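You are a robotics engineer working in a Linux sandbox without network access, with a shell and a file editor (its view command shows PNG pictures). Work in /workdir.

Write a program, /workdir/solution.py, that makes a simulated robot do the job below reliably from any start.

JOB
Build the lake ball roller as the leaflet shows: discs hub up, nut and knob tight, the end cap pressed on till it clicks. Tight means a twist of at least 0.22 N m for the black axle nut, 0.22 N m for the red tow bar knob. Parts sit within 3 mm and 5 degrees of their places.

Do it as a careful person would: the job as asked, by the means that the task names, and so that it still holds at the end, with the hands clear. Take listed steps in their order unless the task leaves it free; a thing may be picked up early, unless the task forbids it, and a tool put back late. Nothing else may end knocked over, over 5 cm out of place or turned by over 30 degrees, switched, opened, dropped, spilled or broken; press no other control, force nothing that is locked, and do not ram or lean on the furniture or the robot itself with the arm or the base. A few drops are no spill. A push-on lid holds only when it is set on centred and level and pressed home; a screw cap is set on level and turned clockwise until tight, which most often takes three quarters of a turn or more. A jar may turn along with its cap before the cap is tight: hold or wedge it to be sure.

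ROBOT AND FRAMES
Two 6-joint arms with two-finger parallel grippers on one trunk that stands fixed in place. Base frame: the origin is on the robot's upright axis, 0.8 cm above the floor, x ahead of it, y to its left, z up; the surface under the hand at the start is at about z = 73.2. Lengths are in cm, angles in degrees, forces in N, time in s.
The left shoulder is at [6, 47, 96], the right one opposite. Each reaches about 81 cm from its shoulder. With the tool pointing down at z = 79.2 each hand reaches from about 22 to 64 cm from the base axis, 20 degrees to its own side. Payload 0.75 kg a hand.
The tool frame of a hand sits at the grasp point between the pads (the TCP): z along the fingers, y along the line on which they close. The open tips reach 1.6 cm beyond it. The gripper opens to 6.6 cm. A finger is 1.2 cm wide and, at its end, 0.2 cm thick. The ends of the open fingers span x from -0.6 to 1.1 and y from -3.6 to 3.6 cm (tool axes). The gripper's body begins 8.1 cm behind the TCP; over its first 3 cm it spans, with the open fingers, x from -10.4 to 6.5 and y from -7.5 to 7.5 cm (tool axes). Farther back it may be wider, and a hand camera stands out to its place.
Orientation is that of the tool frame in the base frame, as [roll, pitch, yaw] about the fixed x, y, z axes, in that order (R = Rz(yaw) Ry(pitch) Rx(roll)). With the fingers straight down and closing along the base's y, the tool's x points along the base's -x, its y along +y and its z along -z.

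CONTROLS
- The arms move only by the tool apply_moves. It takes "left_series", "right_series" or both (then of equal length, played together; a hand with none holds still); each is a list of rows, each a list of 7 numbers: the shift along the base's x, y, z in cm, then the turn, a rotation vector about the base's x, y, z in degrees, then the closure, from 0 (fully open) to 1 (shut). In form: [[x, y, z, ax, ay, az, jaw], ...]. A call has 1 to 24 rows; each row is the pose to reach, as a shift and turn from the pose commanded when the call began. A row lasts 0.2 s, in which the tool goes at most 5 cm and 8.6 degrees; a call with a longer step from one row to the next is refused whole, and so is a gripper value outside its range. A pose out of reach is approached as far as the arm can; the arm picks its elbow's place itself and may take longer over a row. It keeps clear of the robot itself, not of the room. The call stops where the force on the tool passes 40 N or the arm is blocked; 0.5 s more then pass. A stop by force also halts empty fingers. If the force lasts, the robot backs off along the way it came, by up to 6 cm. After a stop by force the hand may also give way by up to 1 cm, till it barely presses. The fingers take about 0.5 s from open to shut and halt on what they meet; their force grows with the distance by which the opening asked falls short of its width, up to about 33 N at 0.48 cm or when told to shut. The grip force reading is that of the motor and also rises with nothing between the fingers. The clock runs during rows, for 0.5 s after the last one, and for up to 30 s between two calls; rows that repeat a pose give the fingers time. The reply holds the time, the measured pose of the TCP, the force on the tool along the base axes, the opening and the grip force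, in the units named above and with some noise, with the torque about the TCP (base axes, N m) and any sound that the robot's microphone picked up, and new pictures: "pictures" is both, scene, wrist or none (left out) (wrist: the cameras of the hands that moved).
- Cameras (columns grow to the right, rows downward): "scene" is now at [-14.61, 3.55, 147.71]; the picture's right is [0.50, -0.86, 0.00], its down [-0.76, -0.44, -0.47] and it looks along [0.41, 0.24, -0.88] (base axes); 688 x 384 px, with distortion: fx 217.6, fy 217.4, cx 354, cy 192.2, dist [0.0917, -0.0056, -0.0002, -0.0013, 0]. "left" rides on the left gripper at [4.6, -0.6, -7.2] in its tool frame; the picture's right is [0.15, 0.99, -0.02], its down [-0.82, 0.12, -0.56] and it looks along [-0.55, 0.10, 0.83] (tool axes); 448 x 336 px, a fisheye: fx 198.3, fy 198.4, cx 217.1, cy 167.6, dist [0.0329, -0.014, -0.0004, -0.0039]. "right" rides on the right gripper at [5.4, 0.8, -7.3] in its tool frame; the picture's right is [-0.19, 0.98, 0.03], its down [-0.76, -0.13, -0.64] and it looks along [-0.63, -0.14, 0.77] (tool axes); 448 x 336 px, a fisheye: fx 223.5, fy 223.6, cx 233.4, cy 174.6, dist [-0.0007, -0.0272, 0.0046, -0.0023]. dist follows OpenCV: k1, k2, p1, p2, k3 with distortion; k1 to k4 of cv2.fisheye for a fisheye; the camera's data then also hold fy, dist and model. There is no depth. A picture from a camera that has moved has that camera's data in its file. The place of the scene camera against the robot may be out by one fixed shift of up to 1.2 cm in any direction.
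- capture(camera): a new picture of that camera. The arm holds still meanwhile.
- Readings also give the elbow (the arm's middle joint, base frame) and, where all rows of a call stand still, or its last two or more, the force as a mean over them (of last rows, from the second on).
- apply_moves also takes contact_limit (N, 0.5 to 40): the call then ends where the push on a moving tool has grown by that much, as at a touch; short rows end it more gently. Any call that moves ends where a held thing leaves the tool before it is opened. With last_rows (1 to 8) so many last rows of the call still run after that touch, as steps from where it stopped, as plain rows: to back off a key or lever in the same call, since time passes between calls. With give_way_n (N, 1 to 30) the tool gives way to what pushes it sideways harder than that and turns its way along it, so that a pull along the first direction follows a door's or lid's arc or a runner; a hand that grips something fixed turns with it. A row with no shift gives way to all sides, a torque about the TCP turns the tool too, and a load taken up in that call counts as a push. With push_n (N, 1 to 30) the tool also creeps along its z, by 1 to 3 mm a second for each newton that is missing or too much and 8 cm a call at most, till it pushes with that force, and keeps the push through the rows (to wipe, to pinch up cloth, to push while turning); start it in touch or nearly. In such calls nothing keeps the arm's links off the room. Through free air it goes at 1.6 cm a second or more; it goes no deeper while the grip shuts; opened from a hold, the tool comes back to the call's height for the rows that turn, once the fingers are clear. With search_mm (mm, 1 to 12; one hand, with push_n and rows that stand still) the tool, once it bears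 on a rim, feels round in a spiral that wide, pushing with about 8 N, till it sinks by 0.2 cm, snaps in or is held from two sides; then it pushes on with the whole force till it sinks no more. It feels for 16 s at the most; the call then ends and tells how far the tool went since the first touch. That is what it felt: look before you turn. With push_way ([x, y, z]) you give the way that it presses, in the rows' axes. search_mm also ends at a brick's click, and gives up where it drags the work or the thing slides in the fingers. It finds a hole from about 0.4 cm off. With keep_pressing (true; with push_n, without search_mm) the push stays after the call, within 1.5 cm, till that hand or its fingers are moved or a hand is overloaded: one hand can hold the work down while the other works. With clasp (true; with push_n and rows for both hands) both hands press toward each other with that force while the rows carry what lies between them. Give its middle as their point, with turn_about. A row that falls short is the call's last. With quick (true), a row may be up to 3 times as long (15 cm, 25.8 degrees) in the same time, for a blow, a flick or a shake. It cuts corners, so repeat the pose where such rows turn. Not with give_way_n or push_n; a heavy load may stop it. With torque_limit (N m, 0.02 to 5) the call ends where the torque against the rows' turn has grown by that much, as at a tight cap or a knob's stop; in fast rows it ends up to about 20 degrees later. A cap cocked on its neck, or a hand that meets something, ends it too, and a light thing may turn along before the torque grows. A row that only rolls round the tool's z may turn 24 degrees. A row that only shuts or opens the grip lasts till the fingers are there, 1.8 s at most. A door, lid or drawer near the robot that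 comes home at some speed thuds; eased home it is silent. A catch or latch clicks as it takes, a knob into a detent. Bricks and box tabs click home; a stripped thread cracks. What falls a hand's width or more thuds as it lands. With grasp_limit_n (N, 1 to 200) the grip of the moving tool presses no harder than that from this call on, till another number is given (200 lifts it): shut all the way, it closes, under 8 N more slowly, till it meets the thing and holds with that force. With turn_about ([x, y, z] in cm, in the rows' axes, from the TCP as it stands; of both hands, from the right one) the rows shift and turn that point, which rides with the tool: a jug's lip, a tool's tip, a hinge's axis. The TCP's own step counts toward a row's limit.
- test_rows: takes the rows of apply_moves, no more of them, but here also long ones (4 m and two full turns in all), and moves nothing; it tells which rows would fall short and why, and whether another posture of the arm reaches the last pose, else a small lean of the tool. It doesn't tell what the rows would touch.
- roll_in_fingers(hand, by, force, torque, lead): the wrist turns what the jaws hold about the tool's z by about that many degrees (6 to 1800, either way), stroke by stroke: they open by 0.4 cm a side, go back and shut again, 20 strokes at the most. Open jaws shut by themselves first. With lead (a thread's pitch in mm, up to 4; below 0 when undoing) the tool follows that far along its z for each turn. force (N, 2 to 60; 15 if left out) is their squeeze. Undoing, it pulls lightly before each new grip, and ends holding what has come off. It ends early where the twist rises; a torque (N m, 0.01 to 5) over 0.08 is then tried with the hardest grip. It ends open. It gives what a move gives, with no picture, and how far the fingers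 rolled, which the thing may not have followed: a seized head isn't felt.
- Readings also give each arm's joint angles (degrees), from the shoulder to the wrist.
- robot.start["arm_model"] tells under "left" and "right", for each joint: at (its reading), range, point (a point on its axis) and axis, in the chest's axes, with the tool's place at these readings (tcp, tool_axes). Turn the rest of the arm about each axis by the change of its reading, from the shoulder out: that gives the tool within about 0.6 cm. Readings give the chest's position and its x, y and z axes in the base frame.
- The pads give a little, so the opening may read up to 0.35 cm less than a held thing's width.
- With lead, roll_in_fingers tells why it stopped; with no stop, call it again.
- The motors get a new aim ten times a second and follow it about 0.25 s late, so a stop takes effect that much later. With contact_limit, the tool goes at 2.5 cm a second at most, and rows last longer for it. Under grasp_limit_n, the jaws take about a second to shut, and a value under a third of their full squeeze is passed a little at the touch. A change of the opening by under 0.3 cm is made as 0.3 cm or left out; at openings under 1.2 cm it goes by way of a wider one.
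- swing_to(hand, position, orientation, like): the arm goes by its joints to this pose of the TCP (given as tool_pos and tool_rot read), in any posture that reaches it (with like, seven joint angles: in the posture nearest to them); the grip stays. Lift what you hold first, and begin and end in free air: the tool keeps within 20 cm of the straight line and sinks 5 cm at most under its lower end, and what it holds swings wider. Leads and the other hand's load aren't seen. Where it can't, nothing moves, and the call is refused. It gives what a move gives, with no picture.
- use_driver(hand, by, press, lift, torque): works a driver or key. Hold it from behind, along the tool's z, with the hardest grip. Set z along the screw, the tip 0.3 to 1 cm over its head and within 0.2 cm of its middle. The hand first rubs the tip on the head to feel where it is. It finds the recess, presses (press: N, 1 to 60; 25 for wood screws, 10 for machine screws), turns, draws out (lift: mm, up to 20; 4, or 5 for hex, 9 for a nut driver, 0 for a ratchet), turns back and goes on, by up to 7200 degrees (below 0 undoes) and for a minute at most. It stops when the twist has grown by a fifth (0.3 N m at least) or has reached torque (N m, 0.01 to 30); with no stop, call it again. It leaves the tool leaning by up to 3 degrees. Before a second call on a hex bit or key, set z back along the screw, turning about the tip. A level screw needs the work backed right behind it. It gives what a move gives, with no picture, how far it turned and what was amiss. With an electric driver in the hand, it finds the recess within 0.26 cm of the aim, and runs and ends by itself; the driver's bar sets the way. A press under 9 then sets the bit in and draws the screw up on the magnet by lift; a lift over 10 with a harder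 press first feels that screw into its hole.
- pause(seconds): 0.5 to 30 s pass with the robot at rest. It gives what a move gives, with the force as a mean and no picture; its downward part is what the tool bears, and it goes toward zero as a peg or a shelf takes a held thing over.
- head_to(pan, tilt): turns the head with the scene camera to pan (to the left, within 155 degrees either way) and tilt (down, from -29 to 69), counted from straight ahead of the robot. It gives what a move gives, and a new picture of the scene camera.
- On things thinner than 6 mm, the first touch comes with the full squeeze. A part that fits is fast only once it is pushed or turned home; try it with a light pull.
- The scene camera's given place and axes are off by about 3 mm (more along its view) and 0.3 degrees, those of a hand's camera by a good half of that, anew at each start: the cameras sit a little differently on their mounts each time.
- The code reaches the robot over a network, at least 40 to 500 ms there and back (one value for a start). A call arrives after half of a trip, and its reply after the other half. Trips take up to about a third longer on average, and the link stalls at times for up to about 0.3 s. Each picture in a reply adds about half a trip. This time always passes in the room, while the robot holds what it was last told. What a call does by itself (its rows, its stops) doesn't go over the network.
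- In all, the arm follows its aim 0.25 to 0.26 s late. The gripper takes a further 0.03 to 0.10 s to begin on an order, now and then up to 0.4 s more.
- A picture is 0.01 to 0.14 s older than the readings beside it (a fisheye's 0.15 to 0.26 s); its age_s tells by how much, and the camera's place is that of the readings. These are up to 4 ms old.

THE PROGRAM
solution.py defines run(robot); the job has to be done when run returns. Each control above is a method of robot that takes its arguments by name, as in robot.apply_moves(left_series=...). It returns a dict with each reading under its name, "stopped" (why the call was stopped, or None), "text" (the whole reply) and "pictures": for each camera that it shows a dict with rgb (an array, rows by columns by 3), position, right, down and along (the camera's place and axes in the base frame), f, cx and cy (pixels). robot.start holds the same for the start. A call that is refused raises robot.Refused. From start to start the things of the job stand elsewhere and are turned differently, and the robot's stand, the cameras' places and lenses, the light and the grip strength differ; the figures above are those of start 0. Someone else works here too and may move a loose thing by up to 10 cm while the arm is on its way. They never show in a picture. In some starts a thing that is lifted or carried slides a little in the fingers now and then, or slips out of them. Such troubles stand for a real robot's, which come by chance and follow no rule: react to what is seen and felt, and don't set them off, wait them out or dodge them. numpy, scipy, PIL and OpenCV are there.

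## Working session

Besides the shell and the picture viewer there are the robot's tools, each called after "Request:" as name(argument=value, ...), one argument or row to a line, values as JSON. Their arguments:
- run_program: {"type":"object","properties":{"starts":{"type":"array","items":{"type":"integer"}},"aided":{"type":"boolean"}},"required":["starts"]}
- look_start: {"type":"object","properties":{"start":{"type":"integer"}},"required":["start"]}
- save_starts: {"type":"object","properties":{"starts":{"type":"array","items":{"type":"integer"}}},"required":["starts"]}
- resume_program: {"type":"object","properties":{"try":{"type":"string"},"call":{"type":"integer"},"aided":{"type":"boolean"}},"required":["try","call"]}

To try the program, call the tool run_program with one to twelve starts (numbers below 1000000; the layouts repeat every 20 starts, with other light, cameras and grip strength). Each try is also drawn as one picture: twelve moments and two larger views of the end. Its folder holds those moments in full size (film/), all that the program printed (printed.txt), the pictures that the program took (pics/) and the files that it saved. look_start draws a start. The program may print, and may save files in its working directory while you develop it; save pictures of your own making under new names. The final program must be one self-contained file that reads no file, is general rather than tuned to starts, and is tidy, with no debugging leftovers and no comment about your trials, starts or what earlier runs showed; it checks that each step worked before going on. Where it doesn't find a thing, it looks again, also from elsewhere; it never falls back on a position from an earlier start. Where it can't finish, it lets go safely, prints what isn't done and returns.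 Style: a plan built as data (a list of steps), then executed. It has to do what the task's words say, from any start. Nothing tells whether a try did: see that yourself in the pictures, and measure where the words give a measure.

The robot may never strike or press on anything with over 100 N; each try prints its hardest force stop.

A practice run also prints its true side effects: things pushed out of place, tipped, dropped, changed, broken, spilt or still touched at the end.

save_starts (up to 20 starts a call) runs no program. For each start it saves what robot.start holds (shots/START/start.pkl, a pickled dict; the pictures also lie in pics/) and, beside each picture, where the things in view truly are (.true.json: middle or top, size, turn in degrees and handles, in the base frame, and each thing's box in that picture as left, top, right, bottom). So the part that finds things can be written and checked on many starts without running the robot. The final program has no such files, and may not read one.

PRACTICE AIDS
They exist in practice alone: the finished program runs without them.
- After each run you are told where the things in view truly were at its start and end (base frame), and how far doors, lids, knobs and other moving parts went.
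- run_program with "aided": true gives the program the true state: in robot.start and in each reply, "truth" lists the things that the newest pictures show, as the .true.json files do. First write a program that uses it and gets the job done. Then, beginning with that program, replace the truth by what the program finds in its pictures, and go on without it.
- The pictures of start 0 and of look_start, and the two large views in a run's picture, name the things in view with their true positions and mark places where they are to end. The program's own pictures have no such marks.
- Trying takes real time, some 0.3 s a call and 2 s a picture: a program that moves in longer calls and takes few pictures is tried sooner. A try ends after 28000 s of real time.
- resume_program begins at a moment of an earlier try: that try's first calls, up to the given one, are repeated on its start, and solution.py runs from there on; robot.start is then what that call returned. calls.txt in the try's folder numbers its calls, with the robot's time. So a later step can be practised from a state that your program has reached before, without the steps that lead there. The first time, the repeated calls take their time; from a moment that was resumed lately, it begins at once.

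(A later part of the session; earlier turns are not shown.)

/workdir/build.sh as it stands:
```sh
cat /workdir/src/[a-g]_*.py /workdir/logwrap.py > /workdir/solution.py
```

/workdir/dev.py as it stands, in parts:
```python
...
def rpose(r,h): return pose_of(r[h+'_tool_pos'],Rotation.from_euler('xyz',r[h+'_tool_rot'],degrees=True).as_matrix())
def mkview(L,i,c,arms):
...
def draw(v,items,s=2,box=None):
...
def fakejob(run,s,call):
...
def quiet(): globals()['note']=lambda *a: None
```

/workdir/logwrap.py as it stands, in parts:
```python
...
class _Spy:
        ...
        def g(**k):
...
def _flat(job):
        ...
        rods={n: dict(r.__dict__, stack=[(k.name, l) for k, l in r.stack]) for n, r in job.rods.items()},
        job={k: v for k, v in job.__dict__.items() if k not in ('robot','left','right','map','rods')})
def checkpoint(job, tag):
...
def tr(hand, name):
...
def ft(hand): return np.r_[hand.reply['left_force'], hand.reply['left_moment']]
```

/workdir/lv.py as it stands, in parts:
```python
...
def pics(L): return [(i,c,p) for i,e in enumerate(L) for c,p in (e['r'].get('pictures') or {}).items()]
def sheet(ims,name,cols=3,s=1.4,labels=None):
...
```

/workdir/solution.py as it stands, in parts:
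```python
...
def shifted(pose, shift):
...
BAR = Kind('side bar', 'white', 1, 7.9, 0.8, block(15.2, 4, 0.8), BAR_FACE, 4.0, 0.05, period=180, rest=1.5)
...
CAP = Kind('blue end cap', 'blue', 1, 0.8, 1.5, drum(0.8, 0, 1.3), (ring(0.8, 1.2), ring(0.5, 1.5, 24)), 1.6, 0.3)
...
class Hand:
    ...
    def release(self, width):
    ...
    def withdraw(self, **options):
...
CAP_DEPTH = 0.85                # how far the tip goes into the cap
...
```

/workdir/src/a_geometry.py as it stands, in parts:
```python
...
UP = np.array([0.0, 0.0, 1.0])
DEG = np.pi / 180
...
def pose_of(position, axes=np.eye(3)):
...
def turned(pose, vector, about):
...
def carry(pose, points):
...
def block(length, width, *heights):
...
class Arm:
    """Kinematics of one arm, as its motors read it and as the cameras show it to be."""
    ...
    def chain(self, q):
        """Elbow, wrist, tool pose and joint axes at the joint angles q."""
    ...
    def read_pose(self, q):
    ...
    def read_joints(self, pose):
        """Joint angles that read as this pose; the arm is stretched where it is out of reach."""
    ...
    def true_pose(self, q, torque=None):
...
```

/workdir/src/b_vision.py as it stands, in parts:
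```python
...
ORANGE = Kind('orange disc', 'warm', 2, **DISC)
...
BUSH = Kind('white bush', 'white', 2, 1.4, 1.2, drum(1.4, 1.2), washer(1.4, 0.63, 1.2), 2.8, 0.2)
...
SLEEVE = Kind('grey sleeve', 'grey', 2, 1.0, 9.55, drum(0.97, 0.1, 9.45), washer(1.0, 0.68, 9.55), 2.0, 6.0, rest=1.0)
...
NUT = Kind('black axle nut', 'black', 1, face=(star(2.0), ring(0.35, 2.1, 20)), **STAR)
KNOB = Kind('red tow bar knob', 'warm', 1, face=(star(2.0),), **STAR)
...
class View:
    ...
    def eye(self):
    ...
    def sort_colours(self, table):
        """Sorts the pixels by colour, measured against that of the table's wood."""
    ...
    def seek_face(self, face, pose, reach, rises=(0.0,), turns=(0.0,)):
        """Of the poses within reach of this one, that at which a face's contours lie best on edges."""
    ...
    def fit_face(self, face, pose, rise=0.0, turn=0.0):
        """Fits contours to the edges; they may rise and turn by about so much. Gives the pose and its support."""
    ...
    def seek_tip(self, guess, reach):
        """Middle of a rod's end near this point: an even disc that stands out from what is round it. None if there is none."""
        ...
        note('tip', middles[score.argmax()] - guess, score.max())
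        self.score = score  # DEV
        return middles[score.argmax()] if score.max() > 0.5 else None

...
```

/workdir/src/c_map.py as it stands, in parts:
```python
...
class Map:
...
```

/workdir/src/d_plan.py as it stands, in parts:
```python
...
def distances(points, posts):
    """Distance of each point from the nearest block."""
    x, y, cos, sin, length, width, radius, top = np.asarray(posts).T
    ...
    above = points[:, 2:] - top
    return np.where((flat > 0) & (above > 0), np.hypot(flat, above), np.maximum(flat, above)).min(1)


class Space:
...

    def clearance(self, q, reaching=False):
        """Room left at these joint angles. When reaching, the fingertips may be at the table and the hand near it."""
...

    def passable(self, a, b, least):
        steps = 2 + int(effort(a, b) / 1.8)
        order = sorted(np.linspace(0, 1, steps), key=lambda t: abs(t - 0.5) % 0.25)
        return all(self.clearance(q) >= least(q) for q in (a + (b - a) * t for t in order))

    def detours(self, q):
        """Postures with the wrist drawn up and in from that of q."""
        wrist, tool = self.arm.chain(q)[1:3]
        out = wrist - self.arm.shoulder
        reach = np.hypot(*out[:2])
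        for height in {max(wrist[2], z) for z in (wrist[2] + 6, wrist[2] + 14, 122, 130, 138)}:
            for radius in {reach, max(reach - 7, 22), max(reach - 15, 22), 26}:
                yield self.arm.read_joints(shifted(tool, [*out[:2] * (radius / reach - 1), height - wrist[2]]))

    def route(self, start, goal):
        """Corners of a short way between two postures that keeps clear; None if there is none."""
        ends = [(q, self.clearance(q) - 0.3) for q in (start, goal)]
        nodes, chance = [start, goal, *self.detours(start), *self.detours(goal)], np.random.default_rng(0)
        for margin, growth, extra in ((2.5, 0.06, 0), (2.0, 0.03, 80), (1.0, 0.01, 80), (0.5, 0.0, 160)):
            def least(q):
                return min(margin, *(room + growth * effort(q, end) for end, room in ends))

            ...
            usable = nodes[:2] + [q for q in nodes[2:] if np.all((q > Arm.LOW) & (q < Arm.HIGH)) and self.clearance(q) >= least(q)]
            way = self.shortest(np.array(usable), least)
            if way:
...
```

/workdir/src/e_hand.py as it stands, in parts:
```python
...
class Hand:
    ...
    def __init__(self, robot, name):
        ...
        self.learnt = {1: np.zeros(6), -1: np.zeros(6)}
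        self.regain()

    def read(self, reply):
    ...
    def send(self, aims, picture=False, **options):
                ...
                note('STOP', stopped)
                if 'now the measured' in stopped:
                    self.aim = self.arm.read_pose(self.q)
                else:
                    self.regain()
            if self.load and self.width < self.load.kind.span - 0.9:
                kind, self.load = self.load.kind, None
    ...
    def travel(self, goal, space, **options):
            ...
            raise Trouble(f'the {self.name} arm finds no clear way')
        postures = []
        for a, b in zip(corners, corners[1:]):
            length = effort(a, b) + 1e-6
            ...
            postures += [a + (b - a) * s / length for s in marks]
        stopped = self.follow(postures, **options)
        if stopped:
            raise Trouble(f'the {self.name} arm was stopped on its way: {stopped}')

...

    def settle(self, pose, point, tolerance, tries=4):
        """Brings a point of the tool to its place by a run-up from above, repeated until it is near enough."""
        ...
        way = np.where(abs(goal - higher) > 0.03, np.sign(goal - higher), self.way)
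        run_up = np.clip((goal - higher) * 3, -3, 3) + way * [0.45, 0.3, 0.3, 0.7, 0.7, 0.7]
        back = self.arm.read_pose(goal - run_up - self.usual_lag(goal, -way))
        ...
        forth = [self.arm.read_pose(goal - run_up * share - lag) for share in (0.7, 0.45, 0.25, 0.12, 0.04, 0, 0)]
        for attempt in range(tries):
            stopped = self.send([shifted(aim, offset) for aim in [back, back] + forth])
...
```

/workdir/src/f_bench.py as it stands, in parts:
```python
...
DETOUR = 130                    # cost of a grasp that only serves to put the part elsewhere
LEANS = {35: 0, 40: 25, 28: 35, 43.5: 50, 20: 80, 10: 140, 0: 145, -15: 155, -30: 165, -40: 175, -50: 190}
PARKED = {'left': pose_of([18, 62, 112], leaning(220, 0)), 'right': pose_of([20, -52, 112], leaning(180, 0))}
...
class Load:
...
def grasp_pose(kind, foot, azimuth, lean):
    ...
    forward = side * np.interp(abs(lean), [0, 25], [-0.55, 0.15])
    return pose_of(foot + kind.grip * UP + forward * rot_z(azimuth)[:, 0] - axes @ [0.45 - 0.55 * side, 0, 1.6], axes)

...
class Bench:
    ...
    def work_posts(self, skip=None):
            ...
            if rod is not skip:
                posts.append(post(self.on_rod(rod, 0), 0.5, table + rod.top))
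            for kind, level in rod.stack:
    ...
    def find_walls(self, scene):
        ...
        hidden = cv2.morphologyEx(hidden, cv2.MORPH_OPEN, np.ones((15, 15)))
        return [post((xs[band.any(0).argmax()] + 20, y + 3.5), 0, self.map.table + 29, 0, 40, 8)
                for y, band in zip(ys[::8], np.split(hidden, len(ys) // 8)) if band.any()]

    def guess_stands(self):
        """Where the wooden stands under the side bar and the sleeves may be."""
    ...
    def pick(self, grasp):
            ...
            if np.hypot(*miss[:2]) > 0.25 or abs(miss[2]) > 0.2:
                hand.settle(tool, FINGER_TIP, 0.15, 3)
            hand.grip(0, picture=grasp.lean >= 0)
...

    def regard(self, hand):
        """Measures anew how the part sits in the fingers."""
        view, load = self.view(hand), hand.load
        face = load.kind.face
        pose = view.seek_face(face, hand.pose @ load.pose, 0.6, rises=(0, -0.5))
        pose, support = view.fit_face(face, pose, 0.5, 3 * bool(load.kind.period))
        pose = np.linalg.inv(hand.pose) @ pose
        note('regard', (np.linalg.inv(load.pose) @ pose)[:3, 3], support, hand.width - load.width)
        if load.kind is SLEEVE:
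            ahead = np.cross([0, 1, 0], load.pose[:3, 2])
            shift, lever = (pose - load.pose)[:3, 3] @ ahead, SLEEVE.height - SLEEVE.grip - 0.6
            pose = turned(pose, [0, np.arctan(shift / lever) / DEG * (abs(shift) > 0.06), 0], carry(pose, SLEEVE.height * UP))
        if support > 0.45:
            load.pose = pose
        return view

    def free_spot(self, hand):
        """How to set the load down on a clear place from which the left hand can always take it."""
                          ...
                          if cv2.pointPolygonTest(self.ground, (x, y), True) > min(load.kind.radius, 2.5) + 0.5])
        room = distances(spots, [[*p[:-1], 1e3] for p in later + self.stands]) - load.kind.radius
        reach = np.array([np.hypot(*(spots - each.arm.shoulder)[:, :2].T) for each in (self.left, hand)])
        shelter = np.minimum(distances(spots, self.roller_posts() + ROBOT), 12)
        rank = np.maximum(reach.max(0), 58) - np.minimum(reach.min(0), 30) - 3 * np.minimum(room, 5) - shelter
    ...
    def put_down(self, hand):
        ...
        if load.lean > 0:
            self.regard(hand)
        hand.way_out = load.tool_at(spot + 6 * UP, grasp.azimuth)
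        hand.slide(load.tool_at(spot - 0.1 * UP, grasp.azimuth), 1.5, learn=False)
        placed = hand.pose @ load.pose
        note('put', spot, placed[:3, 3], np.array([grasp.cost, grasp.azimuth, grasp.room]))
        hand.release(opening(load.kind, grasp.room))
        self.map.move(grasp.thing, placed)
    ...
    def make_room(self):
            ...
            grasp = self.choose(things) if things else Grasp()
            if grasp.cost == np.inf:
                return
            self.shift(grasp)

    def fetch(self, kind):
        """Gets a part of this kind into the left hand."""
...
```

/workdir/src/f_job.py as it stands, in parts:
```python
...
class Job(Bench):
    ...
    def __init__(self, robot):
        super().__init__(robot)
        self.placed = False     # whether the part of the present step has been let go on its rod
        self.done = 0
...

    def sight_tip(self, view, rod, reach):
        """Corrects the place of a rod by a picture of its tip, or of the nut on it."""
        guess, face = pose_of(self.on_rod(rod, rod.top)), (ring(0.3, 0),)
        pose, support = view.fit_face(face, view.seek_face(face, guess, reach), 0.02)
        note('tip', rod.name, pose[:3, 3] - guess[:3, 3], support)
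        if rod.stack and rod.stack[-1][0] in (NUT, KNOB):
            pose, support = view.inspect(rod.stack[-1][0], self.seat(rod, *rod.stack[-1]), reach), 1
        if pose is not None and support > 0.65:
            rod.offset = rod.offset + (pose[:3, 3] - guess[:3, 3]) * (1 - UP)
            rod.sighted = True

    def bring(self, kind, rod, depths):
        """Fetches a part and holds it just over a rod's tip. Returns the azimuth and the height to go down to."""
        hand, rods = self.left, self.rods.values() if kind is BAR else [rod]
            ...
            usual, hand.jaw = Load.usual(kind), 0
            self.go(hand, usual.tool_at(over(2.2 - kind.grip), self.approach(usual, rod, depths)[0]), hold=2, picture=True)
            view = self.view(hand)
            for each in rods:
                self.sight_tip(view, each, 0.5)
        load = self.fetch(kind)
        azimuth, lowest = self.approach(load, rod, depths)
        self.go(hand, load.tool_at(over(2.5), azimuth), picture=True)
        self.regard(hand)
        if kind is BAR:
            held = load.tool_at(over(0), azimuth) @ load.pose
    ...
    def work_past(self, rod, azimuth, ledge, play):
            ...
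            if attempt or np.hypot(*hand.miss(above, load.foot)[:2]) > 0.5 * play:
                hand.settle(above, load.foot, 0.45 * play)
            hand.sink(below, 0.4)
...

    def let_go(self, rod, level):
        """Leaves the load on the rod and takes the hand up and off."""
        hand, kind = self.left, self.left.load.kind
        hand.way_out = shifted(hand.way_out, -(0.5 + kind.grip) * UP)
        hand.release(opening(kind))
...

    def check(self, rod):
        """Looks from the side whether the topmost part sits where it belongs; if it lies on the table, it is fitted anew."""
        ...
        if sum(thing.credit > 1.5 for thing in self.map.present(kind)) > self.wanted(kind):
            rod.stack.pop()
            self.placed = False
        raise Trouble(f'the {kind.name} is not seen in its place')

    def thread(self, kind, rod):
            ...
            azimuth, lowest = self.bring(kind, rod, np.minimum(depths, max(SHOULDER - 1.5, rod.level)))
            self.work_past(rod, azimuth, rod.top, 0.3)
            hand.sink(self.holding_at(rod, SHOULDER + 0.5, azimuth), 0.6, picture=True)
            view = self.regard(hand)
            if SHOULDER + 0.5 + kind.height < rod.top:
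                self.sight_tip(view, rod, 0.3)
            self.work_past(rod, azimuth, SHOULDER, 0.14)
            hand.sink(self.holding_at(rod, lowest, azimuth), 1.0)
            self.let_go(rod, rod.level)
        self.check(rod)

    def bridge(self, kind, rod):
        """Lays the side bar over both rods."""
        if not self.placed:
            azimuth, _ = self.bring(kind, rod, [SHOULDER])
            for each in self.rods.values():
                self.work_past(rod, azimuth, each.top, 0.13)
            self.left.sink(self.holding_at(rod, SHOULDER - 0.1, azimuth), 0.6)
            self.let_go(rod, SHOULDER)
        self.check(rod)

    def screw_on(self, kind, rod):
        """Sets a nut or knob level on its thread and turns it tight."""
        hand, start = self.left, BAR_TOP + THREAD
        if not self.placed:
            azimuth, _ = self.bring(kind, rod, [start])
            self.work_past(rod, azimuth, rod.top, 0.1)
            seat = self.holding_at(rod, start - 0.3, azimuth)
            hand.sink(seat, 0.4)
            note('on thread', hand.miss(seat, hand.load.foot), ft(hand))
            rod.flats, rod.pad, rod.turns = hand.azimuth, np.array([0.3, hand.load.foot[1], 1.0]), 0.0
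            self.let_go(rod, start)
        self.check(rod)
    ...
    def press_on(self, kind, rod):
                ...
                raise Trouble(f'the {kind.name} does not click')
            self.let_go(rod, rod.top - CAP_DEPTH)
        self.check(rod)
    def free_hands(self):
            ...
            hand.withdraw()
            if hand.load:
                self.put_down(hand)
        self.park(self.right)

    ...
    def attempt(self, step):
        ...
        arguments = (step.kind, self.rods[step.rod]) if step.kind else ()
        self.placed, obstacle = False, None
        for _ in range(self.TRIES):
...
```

```bash
cd /workdir && cp -r src src_v2 && cat > ed.py <<'E'
def sub(name,a,b,n=1):
    p='/workdir/src/'+name; s=open(p).read()
    assert s.count(a)>=1,(name,a[:60]); assert n!=1 or s.count(a)==1,('many',name,a[:60])
    open(p,'w').write(s.replace(a,b))
def between(name,a,b,new):
    p='/workdir/src/'+name; s=open(p).read(); i=s.index(a); j=s.index(b,i+1)
    open(p,'w').write(s[:i]+new+s[j:])
E
python3 - <<'E'
from ed import *
between('d_plan.py','    def passable(','    def detours(','''    def passable(self, a, b, least):
        share, length = 0.0, effort(a, b) + 1e-6
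        while share < 1:
            q = a + (b - a) * share
            room = self.clearance(q)
            if room < least(q):
                return False
            share += max(0.7 * room, 0.5) / length
        return True

    def escape(self, q):
        """Postures that lead from that of q toward more room."""
        steps = np.vstack([np.eye(6), -np.eye(6)]) * 0.7 / EFFORT
        for _ in range(10):
            better = max((p for p in q + steps if np.all((p > Arm.LOW - 3) & (p < Arm.HIGH + 1))), key=self.clearance, default=q)
            if not self.clearance(q) + 0.05 < self.clearance(better) < 3.5:
                return
            yield (q := better)

''')
between('d_plan.py','        ends = [(q, self.clearance','            def least(q)','''        ends = [(q, self.clearance(q) - 0.2) for q in (start, goal)]
        nodes, chance = [start, goal, *self.detours(start), *self.detours(goal)], np.random.default_rng(0)
        for freer in filter(None, (list(self.escape(q)) for q, room in ends if room < 2)):
            nodes += [*freer, *self.detours(freer[-1])]
        for margin, growth, extra in ((2.5, 0.08, 0), (2.0, 0.05, 80), (1.2, 0.03, 160)):
''')
sub('f_bench.py',"posts.append(post(self.on_rod(rod, 0), 0.5, table + rod.top))","posts.append(post(self.on_rod(rod, 0), 0.75, table + rod.top + 0.3))")
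sub('f_bench.py',"-40: 175, -50: 190}","-40: 175, -50: 190, -58: 240}")
sub('f_bench.py','''    return pose_of(foot + kind.grip * UP + forward''','''    height = max(kind.grip, min(kind.height - 0.7, 1.8)) if lean < -52 else kind.grip
    return pose_of(foot + height * UP + forward''')
sub('e_hand.py','''                if 'now the measured' in stopped:
                    self.aim = self.arm.read_pose(self.q)
                else:
                    self.regain()
''','''                self.regain()
''')
sub('e_hand.py','''        postures = []
        for a, b in zip(corners''','''        postures = [self.q]
        for a, b in zip(corners''')
sub('e_hand.py','''        stopped = self.follow(postures, **options)
        if stopped:
            raise Trouble(f'the {self.name} arm was stopped on''','''        stopped = self.follow(postures[1:], **options)
        if stopped:
            back = postures[np.argmin([effort(q, self.q) for q in postures])::-1]
            self.follow(back[:7], learn=False)
            raise Trouble(f'the {self.name} arm was stopped on''')
sub('e_hand.py','''    def settle(self, pose, point, tolerance, tries=4):''','''    def settle(self, pose, point, tolerance, rise=1.5):''')
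sub('e_hand.py','''        run_up = np.clip((goal - higher) * 3, -3, 3) + way''','''        run_up = np.clip(goal - higher, -1, 1) * 2 * rise + way''')
sub('e_hand.py','for attempt in range(tries):','for attempt in range(4):')
sub('f_bench.py','hand.settle(tool, FINGER_TIP, 0.15, 3)','hand.settle(tool, FINGER_TIP, 0.15)')
E
cat > t_route.py <<'E'
from dev import *
quiet()
job,L=fakejob(22,45,24); h=job.left; arm=h.arm
for t in job.loose(ORANGE,BUSH):
    if t.place[0]>55 and t.place[1]>0: t.there=False
q0=arm.read_joints(rpose(L[45]['r'],'left')); q1=arm.read_joints(rpose(L[51]['r'],'left'))
tool=arm.true_pose(arm.read_joints(rpose(L[44]['r'],'left')))
load=Load(ORANGE,np.linalg.inv(tool)@pose_of([64.34,20.31,73.6]),2.9)
sp=Space(arm,job.posts()+job.stands,job.map.table,2.9,load.points)
t0=time.time(); w=sp.route(q0,q1); print(time.time()-t0,sp.clearance(q0))
for a,b in zip(w,w[1:]): print(b.round(),np.array([sp.clearance(a+(b-a)*t) for t in np.linspace(0,1,2+int(effort(a,b)/1.5))]).round(1))
E
python3 t_route.py
```

```text
3.4405436515808105 -1.068431956222419
[ 34.  49.  43. -34.  71.  59.] [-1.1 -1.  -0.9 -0.8 -0.7 -0.6 -0.6 -0.5 -0.5 -0.5]
[ 71.  27.  44. -34.  87.  50.] [-0.5  0.7  0.9  0.5 -0.  -0.2  0.8  2.   1.2  0.7  0.3  1.1  1.8  2.6  3.3  4.2  5.2  6.2  7.4  8.6  9.7 10.6 10.9 11.1 11.2 11.4 11.5 11.6]
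[ 71.  38.  89. -53.  44.  92.] [11.6 11.5 11.5 11.4 11.3 11.2 11.2 11.1 10.6 10.1  9.7  9.4  9.4  9.4  9.4  9.5  9.5  9.5  8.9  8.4  8.1  7.5  6.4  5.4  4.4  3.3]
```

```bash
cd /workdir && python3 - <<'E'
from ed import *
sub('d_plan.py','"""Distance of each point from the nearest block."""','"""Distance of each point from each block."""')
sub('d_plan.py','np.maximum(flat, above)).min(1)','np.maximum(flat, above))')
between('d_plan.py','    def clearance(','    def escape(','''    def rooms(self, q, reaching=False):
        """Room left to the table and to each block. When reaching, the fingertips may be at the table and the hand near it."""
        tool = self.arm.true_pose(q)
        elbow, wrist = self.arm.chain(q + self.arm.error[:6])[:2]
        links = np.vstack([np.linspace((self.arm.shoulder + elbow) / 2, elbow, 6), np.linspace(elbow, wrist, 12),
                           carry(tool, np.outer([-19, -17, -15, -13], UP))])
        points = carry(tool, self.points)
        heights = points[:, 2] - self.table
        if reaching:
            heights = np.delete(heights, self.may_touch) * 3
        return np.r_[heights.min(), np.minimum(distances(points, self.posts).min(0), (distances(links, self.posts).T - self.LINKS).min(1))]

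    def clearance(self, q, reaching=False):
        return self.rooms(q, reaching).min()

    def passable(self, a, b, least):
        share, length = 0.0, effort(a, b) + 1e-6
        while share < 1:
            q = a + (b - a) * share
            rooms = self.rooms(q)
            if np.any(rooms < least(q)):
                return False
            share += max(0.7 * rooms.min(), 0.6) / length
        return True

''')
between('d_plan.py','    def escape(','    def detours(','''    def escape(self, q):
        """Postures that lead from that of q toward more room."""
        def tightness(posture):
            return np.exp(-self.rooms(posture)).sum()

        steps = np.vstack([np.eye(6), -np.eye(6)]) / EFFORT
        for _ in range(16):
            better = min((p for p in q + steps if np.all((p > Arm.LOW - 3) & (p < Arm.HIGH + 1))), key=tightness, default=q)
            if not 0.04 < tightness(better) < tightness(q):
                return
            yield (q := better)

''')
between('d_plan.py','        ends = [(q, self.clearance','            way = self.shortest','''        ends = [(q, self.rooms(q) - 0.2) for q in (start, goal)]
        nodes, chance = [start, goal, *self.detours(start), *self.detours(goal)], np.random.default_rng(0)
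        for freer in filter(None, (list(self.escape(q)) for q, rooms in ends if rooms.min() < 1)):
            nodes += [*freer, *self.detours(freer[-1])]
        for margin, growth, extra in ((2.5, 0.08, 0), (2.0, 0.05, 80), (1.2, 0.02, 160)):
            def least(q):
                return np.minimum(*(rooms + growth * effort(q, end) for end, rooms in ends)).clip(max=margin)

            spread = chance.uniform(2, 22, (extra, 1)) / EFFORT
            nodes += list(np.resize([start, goal], (extra, 6)) + spread * chance.normal(0, 0.5, (extra, 6)))
            usable = nodes[:2] + [q for q in nodes[2:] if np.all((q > Arm.LOW) & (q < Arm.HIGH)) and np.all(self.rooms(q) >= least(q))]
''')
sub('f_bench.py',"for p in later + self.stands]) - load.kind.radius","for p in later + self.stands]).min(1) - load.kind.radius")
sub('f_bench.py',"self.roller_posts() + ROBOT), 12)","self.roller_posts() + ROBOT).min(1), 12)")
between('f_bench.py','        return [post((xs[band.any','    def guess_stands','''        bands = []
        for y, front in [(y, xs[row.argmax()]) for y, row in zip(ys, hidden) if row.any()]:
            if not bands or y - bands[-1][-1][1] > 1.5 or abs(front - bands[-1][0][0]) > 3:
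                bands.append([])
            bands[-1].append((front, y))
        return [post((min(band)[0] + 20, np.mean(band, 0)[1]), 1.5, self.map.table + 29, 0, 38, len(band)) for band in bands]

''')
E
cat > t_wall.py <<'E'
from dev import *
quiet(); ims=[]; S=list(map(int,sys.argv[2:])); run=int(sys.argv[1])
for s in S:
    call=int(sorted(glob.glob(f'runs/{run:03d}_start{s}/state_*'))[1][-7:-4]); job,L=fakejob(run,s,call)
    i=[i for i,c,p in pics(L) if c=='scene'][1]; v=mkview(L,i,'scene',None); job.map.place_view(v); v.sort_colours(job.map.table)
    W=job.find_walls(v); g=np.stack(np.meshgrid(np.arange(40,95,.5),np.arange(-10,110,.5),[job.map.table]),-1).reshape(-1,3)
    im=draw(v,[(g[abs(distances(g,w).min(1))<0.26],c) for w,c in ((job.walls,(0,0,255)),(W,(255,0,0)))],3); ims.append(im[200:620,450:1400]); print(s,len(W))
sheet(ims,'a',2,0.8,S)
E
rm -f view/a.png; python3 t_wall.py 22 45 43 51 53 55 59; sed -i 's/^q0=/i=[i for i,c,p in pics(L) if c=="scene"][1]; v=mkview(L,i,"scene",None); job.map.place_view(v); v.sort_colours(job.map.table); job.walls=job.find_walls(v)\nq0=/' t_route.py; python3 t_route.py
```

```text
45 3
43 12
51 8
53 8
55 10
59 8
0.6344091892242432 0.31754513888407754
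[ 30.  49.  43. -23.  40.  53.] [0.3 0.6 0.9 1.4 2.1 2.8 3.6 3.8 3.8 3.9 4.4]
[ 71.  27.  44. -34.  87.  50.] [ 4.4  5.6  5.6  4.7  3.7  3.1  2.9  3.   3.3  3.7  4.4  4.1  3.9  4.2  4.6  5.1  5.8  6.4  7.   7.6  8.1  8.7  9.3 10.  10.8 10.9 11.  11.1 11.3 11.4 11.5 11.6]
[ 71.  38.  89. -53.  44.  92.] [11.6 11.5 11.5 11.4 11.3 11.2 11.2 11.1 10.6 10.1  9.7  9.4  9.4  9.4  9.4  9.5  9.5  9.5  8.9  8.4  8.1  7.5  6.4  5.4  4.4  3.3]
```

View /workdir/view/a.png

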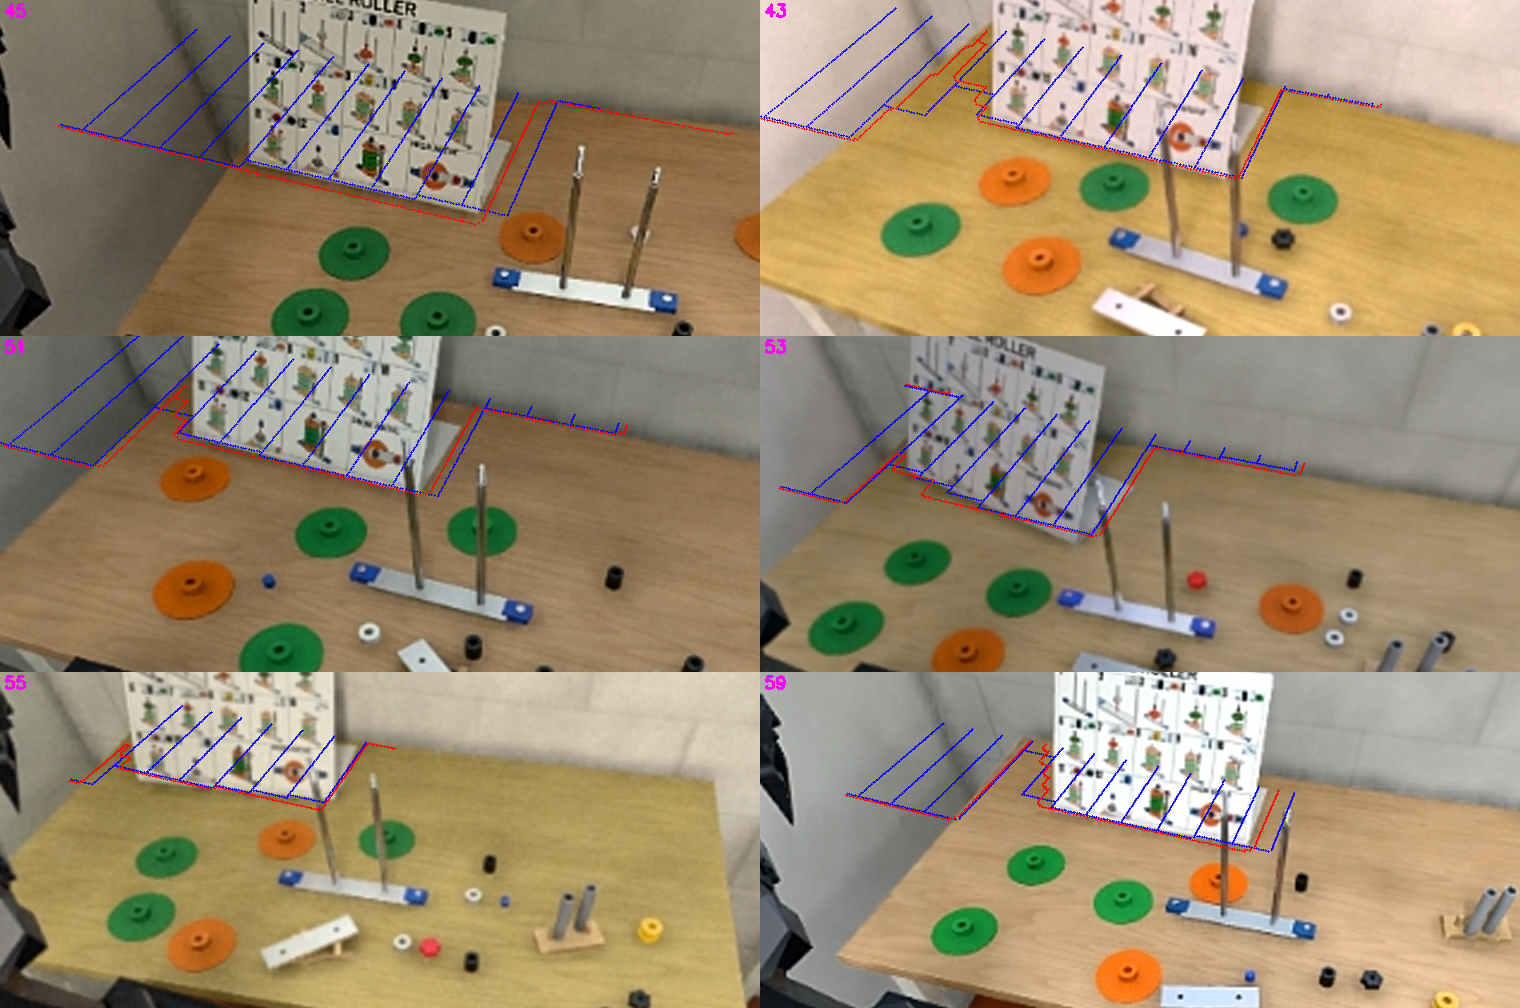

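```bash
cd /workdir && python3 - <<'E'
from ed import *
sub('b_vision.py',"        self.score = score  # DEV\n","")
between('f_job.py','    def sight_tip(','    def bring(','''    def sight_tip(self, view, rod, reach):
        """Corrects the place of a rod by a picture of its tip, or of the nut on it."""
        guess = self.on_rod(rod, rod.top)
        if rod.stack and rod.stack[-1][0] in (NUT, KNOB):
            nut = view.inspect(rod.stack[-1][0], self.seat(rod, *rod.stack[-1]), reach)
            seen = None if nut is None else nut[:3, 3]
        else:
            seen = view.seek_tip(guess, reach)
        if seen is not None:
            rod.offset = rod.offset + (seen - guess) * (1 - UP)
            rod.sighted = True

''')
sub('f_job.py',"usual.tool_at(over(2.2 - kind.grip)","usual.tool_at(over(1.2 - kind.grip)")
sub('f_job.py',"self.sight_tip(view, each, 0.5)","self.sight_tip(view, each, 0.7)")
sub('f_job.py','''        self.go(hand, load.tool_at(over(2.5), azimuth), picture=True)
        self.regard(hand)
''','''        self.go(hand, load.tool_at(over(2.5 + 0.3 * kind.grip), azimuth), picture=True)
        if self.regard(hand) > 0.8:
            raise Trouble(f'the {kind.name} has shifted in the fingers')
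''')
sub('f_job.py',"hand.settle(above, load.foot, 0.45 * play)","hand.settle(above, load.foot, 0.45 * play, 1.5 if ledge == rod.top else 0.7)")
sub('f_job.py','''            view = self.regard(hand)
            if SHOULDER + 0.5 + kind.height < rod.top:
                self.sight_tip(view, rod, 0.3)
            self.work_past(rod, azimuth, SHOULDER, 0.14)
            hand.sink(self.holding_at(rod, lowest, azimuth), 1.0)
''','''            self.regard(hand)
            if SHOULDER + 0.5 + kind.height < rod.top:
                self.sight_tip(self.view(hand), rod, 0.3)
            self.work_past(rod, azimuth, SHOULDER, 0.14)
            self.lower(self.holding_at(rod, lowest, azimuth), 1.0)
''')
sub('f_job.py','''    def let_go(self, rod, level):''','''    def lower(self, pose, pace):
        hand = self.left
        hand.sink(pose, pace)
        if hand.miss(pose, hand.load.foot)[2] > 0.7:
            hand.sink(pose, pace)
        note('lower', hand.miss(pose, hand.load.foot), ft(hand))
        if hand.miss(pose, hand.load.foot)[2] > 0.9:
            raise Trouble(f'the {hand.load.kind.name} jams')

    def let_go(self, rod, level):''')
between('f_job.py','    def bridge(','    def screw_on(','''    def bridge(self, kind, rod):
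        """Lays the side bar over the taller rod, then sways it about that one until it is over the other too."""
        hand, other = self.left, min(each.top for each in self.rods.values())
        if not self.placed:
            azimuth, _ = self.bring(kind, rod, [SHOULDER])
            self.work_past(rod, azimuth, rod.top, 0.13)
            self.lower(self.holding_at(rod, other + 0.3, azimuth), 0.4)
            sways = [turned(self.holding_at(rod, other + 0.3 - share, azimuth), 1.2 * np.sin(6 * np.pi * share) * UP, self.on_rod(rod, 0))
                     for share in np.linspace(0, 1, 37)]
            hand.follow([hand.posture(pose) for pose in sways], keep=True, learn=False, contact_limit=20)
            note('swayed', hand.miss(sways[-1], hand.load.foot), ft(hand), tr(hand, 'side'))
            self.lower(self.holding_at(rod, SHOULDER - 0.1, azimuth), 0.6)
            self.let_go(rod, SHOULDER)
        self.check(rod)

''')
sub('f_job.py','''            seat = self.holding_at(rod, start - 0.3, azimuth)
            hand.sink(seat, 0.4)
            note('on thread', hand.miss(seat, hand.load.foot), ft(hand))
''','''            self.lower(self.holding_at(rod, start - 0.3, azimuth), 0.4)
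''')
between('f_bench.py','    def regard(','    def free_spot(','''    def regard(self, hand):
        """Measures anew how the part sits in the fingers. Returns how far it has moved; without end if it is not recognised."""
        view, load, kind = self.view(hand), hand.load, hand.load.kind
        pose = view.seek_face(kind.face, hand.pose @ load.pose, 0.6, rises=np.arange(0, kind.grip - kind.height, -0.4))
        pose, support = view.fit_face(kind.face, pose, 0.5, 3 * bool(kind.period))
        pose = np.linalg.inv(hand.pose) @ pose
        note('regard', (np.linalg.inv(load.pose) @ pose)[:3, 3], support, hand.width - load.width)
        if support < 0.5:
            return np.inf
        shift, top = (pose - load.pose)[:3, 3], carry(pose, kind.height * UP)
        ahead, lever = shift @ np.cross([0, 1, 0], pose[:3, 2]), (top - FINGER_TIP) @ pose[:3, 2] - 0.6
        pivoted = kind is SLEEVE and lever > 2 and abs(ahead) > 0.06
        load.pose = turned(pose, [0, np.arctan(ahead / lever) / DEG * pivoted, 0], top)
        return np.linalg.norm(shift)

''')
sub('f_bench.py','''            if grasp.cost == np.inf:
                raise Trouble(f'the {kind.name} is out of reach')
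''','''            if grasp.cost == np.inf:
                for thing in self.loose(kind):
                    thing.there = False
                raise Trouble(f'the {kind.name} is out of reach')
''')
E
grep -n "regard" src/*.py | cut -c1-140; OMP_NUM_THREADS=1 python3 t_plan.py 22 59 45 2>&1 | tail -3
```

```text
src/f_bench.py:324:    def regard(self, hand):
src/f_bench.py:330:        note('regard', (np.linalg.inv(load.pose) @ pose)[:3, 3], support, hand.width - load.width)
src/f_bench.py:368:            self.regard(hand)
src/f_job.py:65:        if self.regard(hand) > 0.8:
src/f_job.py:91:            self.regard(hand)
src/f_job.py:140:            self.regard(hand)
== 59 11s L disc(62,26) c28 l35 r2.4 ->(39,48) c34; L spacer(66,11) c348 l-58 r0.9 ->(63,36) c55; |||; R spacer(46,-25) c152 l35 r5.8 ->(38,2) c182; R bush(61,-31) c154 l35 r4.3 ->(38,2) c186; R sleeve(63,-19) c274 l43.5 r1.0 ->(38,-1) c175; R bobbin(47,-16) c172 l35 r1.9 ->(38,-1) c188; R sleeve(65,-22) c156 l35 r7.9 ->(38,-1) c175; R knob(41,-16) c155 l35 r5.8 ->(38,2) c184
== 45 27s L disc(58,20) c106 l20 r1.8 ->(33,-1) c47; L bush(63,4) c272 l-50 r1.8 ->(48,28) c81; |||; R spacer(46,-31) c199 l35 r1.9 ->(32,-4) c181; R spacer(45,-5) c305 l0 r0.9 ->(32,-4) c178; R disc(69,-16) c199 l35 r4.1 ->(33,-8) c186; R sleeve(51,-31) c153 l35 r3.0 ->(32,-4) c175; R sleeve(54,-34) c151 l35 r10.9 ->(32,-4) c175; R nut(34,-38) c149 l35 r5.8 ->(34,-8) c186; R cap(39,-19) c153 l35 r4.6 ->(32,-4) c176
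```

```bash
cd /workdir && python3 - <<'E'
from ed import *
sub('f_job.py',"        self.placed = False     # whether the part of the present step has been let go on its rod","        self.placed = None      # the rod on which the part of the present step already is")
between('f_job.py','    def let_go(','    def check(','''    def enter(self, rod, level):
        rod.stack.append((self.left.load.kind, level))
        self.placed = rod

    def strike_off(self):
        if self.placed:
            self.placed.stack.pop()
        self.placed = None

    def let_go(self, rod):
        """Leaves the load on the rod and takes the hand up and off."""
        hand, kind = self.left, self.left.load.kind
        hand.way_out = shifted(hand.way_out, -(1.2 + kind.grip) * UP)
        hand.release(opening(kind))
        hand.withdraw(hold=2, picture=True)
        if kind not in (BAR, CAP):
            self.sight_tip(self.view(hand), rod, 0.4)

''')
sub('f_job.py','''            rod.stack.pop()
            self.placed = False
''','''            self.strike_off()
''')
sub('f_job.py','''            self.work_past(rod, azimuth, rod.top, 0.3)
''','''            self.work_past(rod, azimuth, rod.top, 0.3)
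            self.enter(rod, rod.level)
''')
sub('f_job.py',"self.let_go(rod, rod.level)","self.let_go(rod)")
sub('f_job.py','''            self.work_past(rod, azimuth, rod.top, 0.13)
''','''            self.work_past(rod, azimuth, rod.top, 0.13)
            self.enter(rod, SHOULDER)
''')
sub('f_job.py',"self.let_go(rod, SHOULDER)","self.let_go(rod)")
sub('f_job.py',"            self.let_go(rod, start)","            self.enter(rod, start)\n            self.let_go(rod)")
sub('f_job.py',"            self.let_go(rod, rod.top - CAP_DEPTH)","            self.enter(rod, rod.top - CAP_DEPTH)\n            self.let_go(rod)")
sub('f_job.py','''            if hand.load:
                self.put_down(hand)''','''            if hand.load:
                self.strike_off()
                self.put_down(hand)''')
sub('f_job.py',"self.placed, obstacle = False, None","self.placed = obstacle = None")
sub('f_job.py',"-(1.2 + kind.grip) * UP","-(0.5 + kind.grip) * UP")
E
sed -i "s/k not in ('robot','left','right','map','rods')/k not in ('robot','left','right','map','rods','placed')/" logwrap.py
sh build.sh; python3 -c "import ast;ast.parse(open('solution.py').read())"
```

```text
(no output)
```

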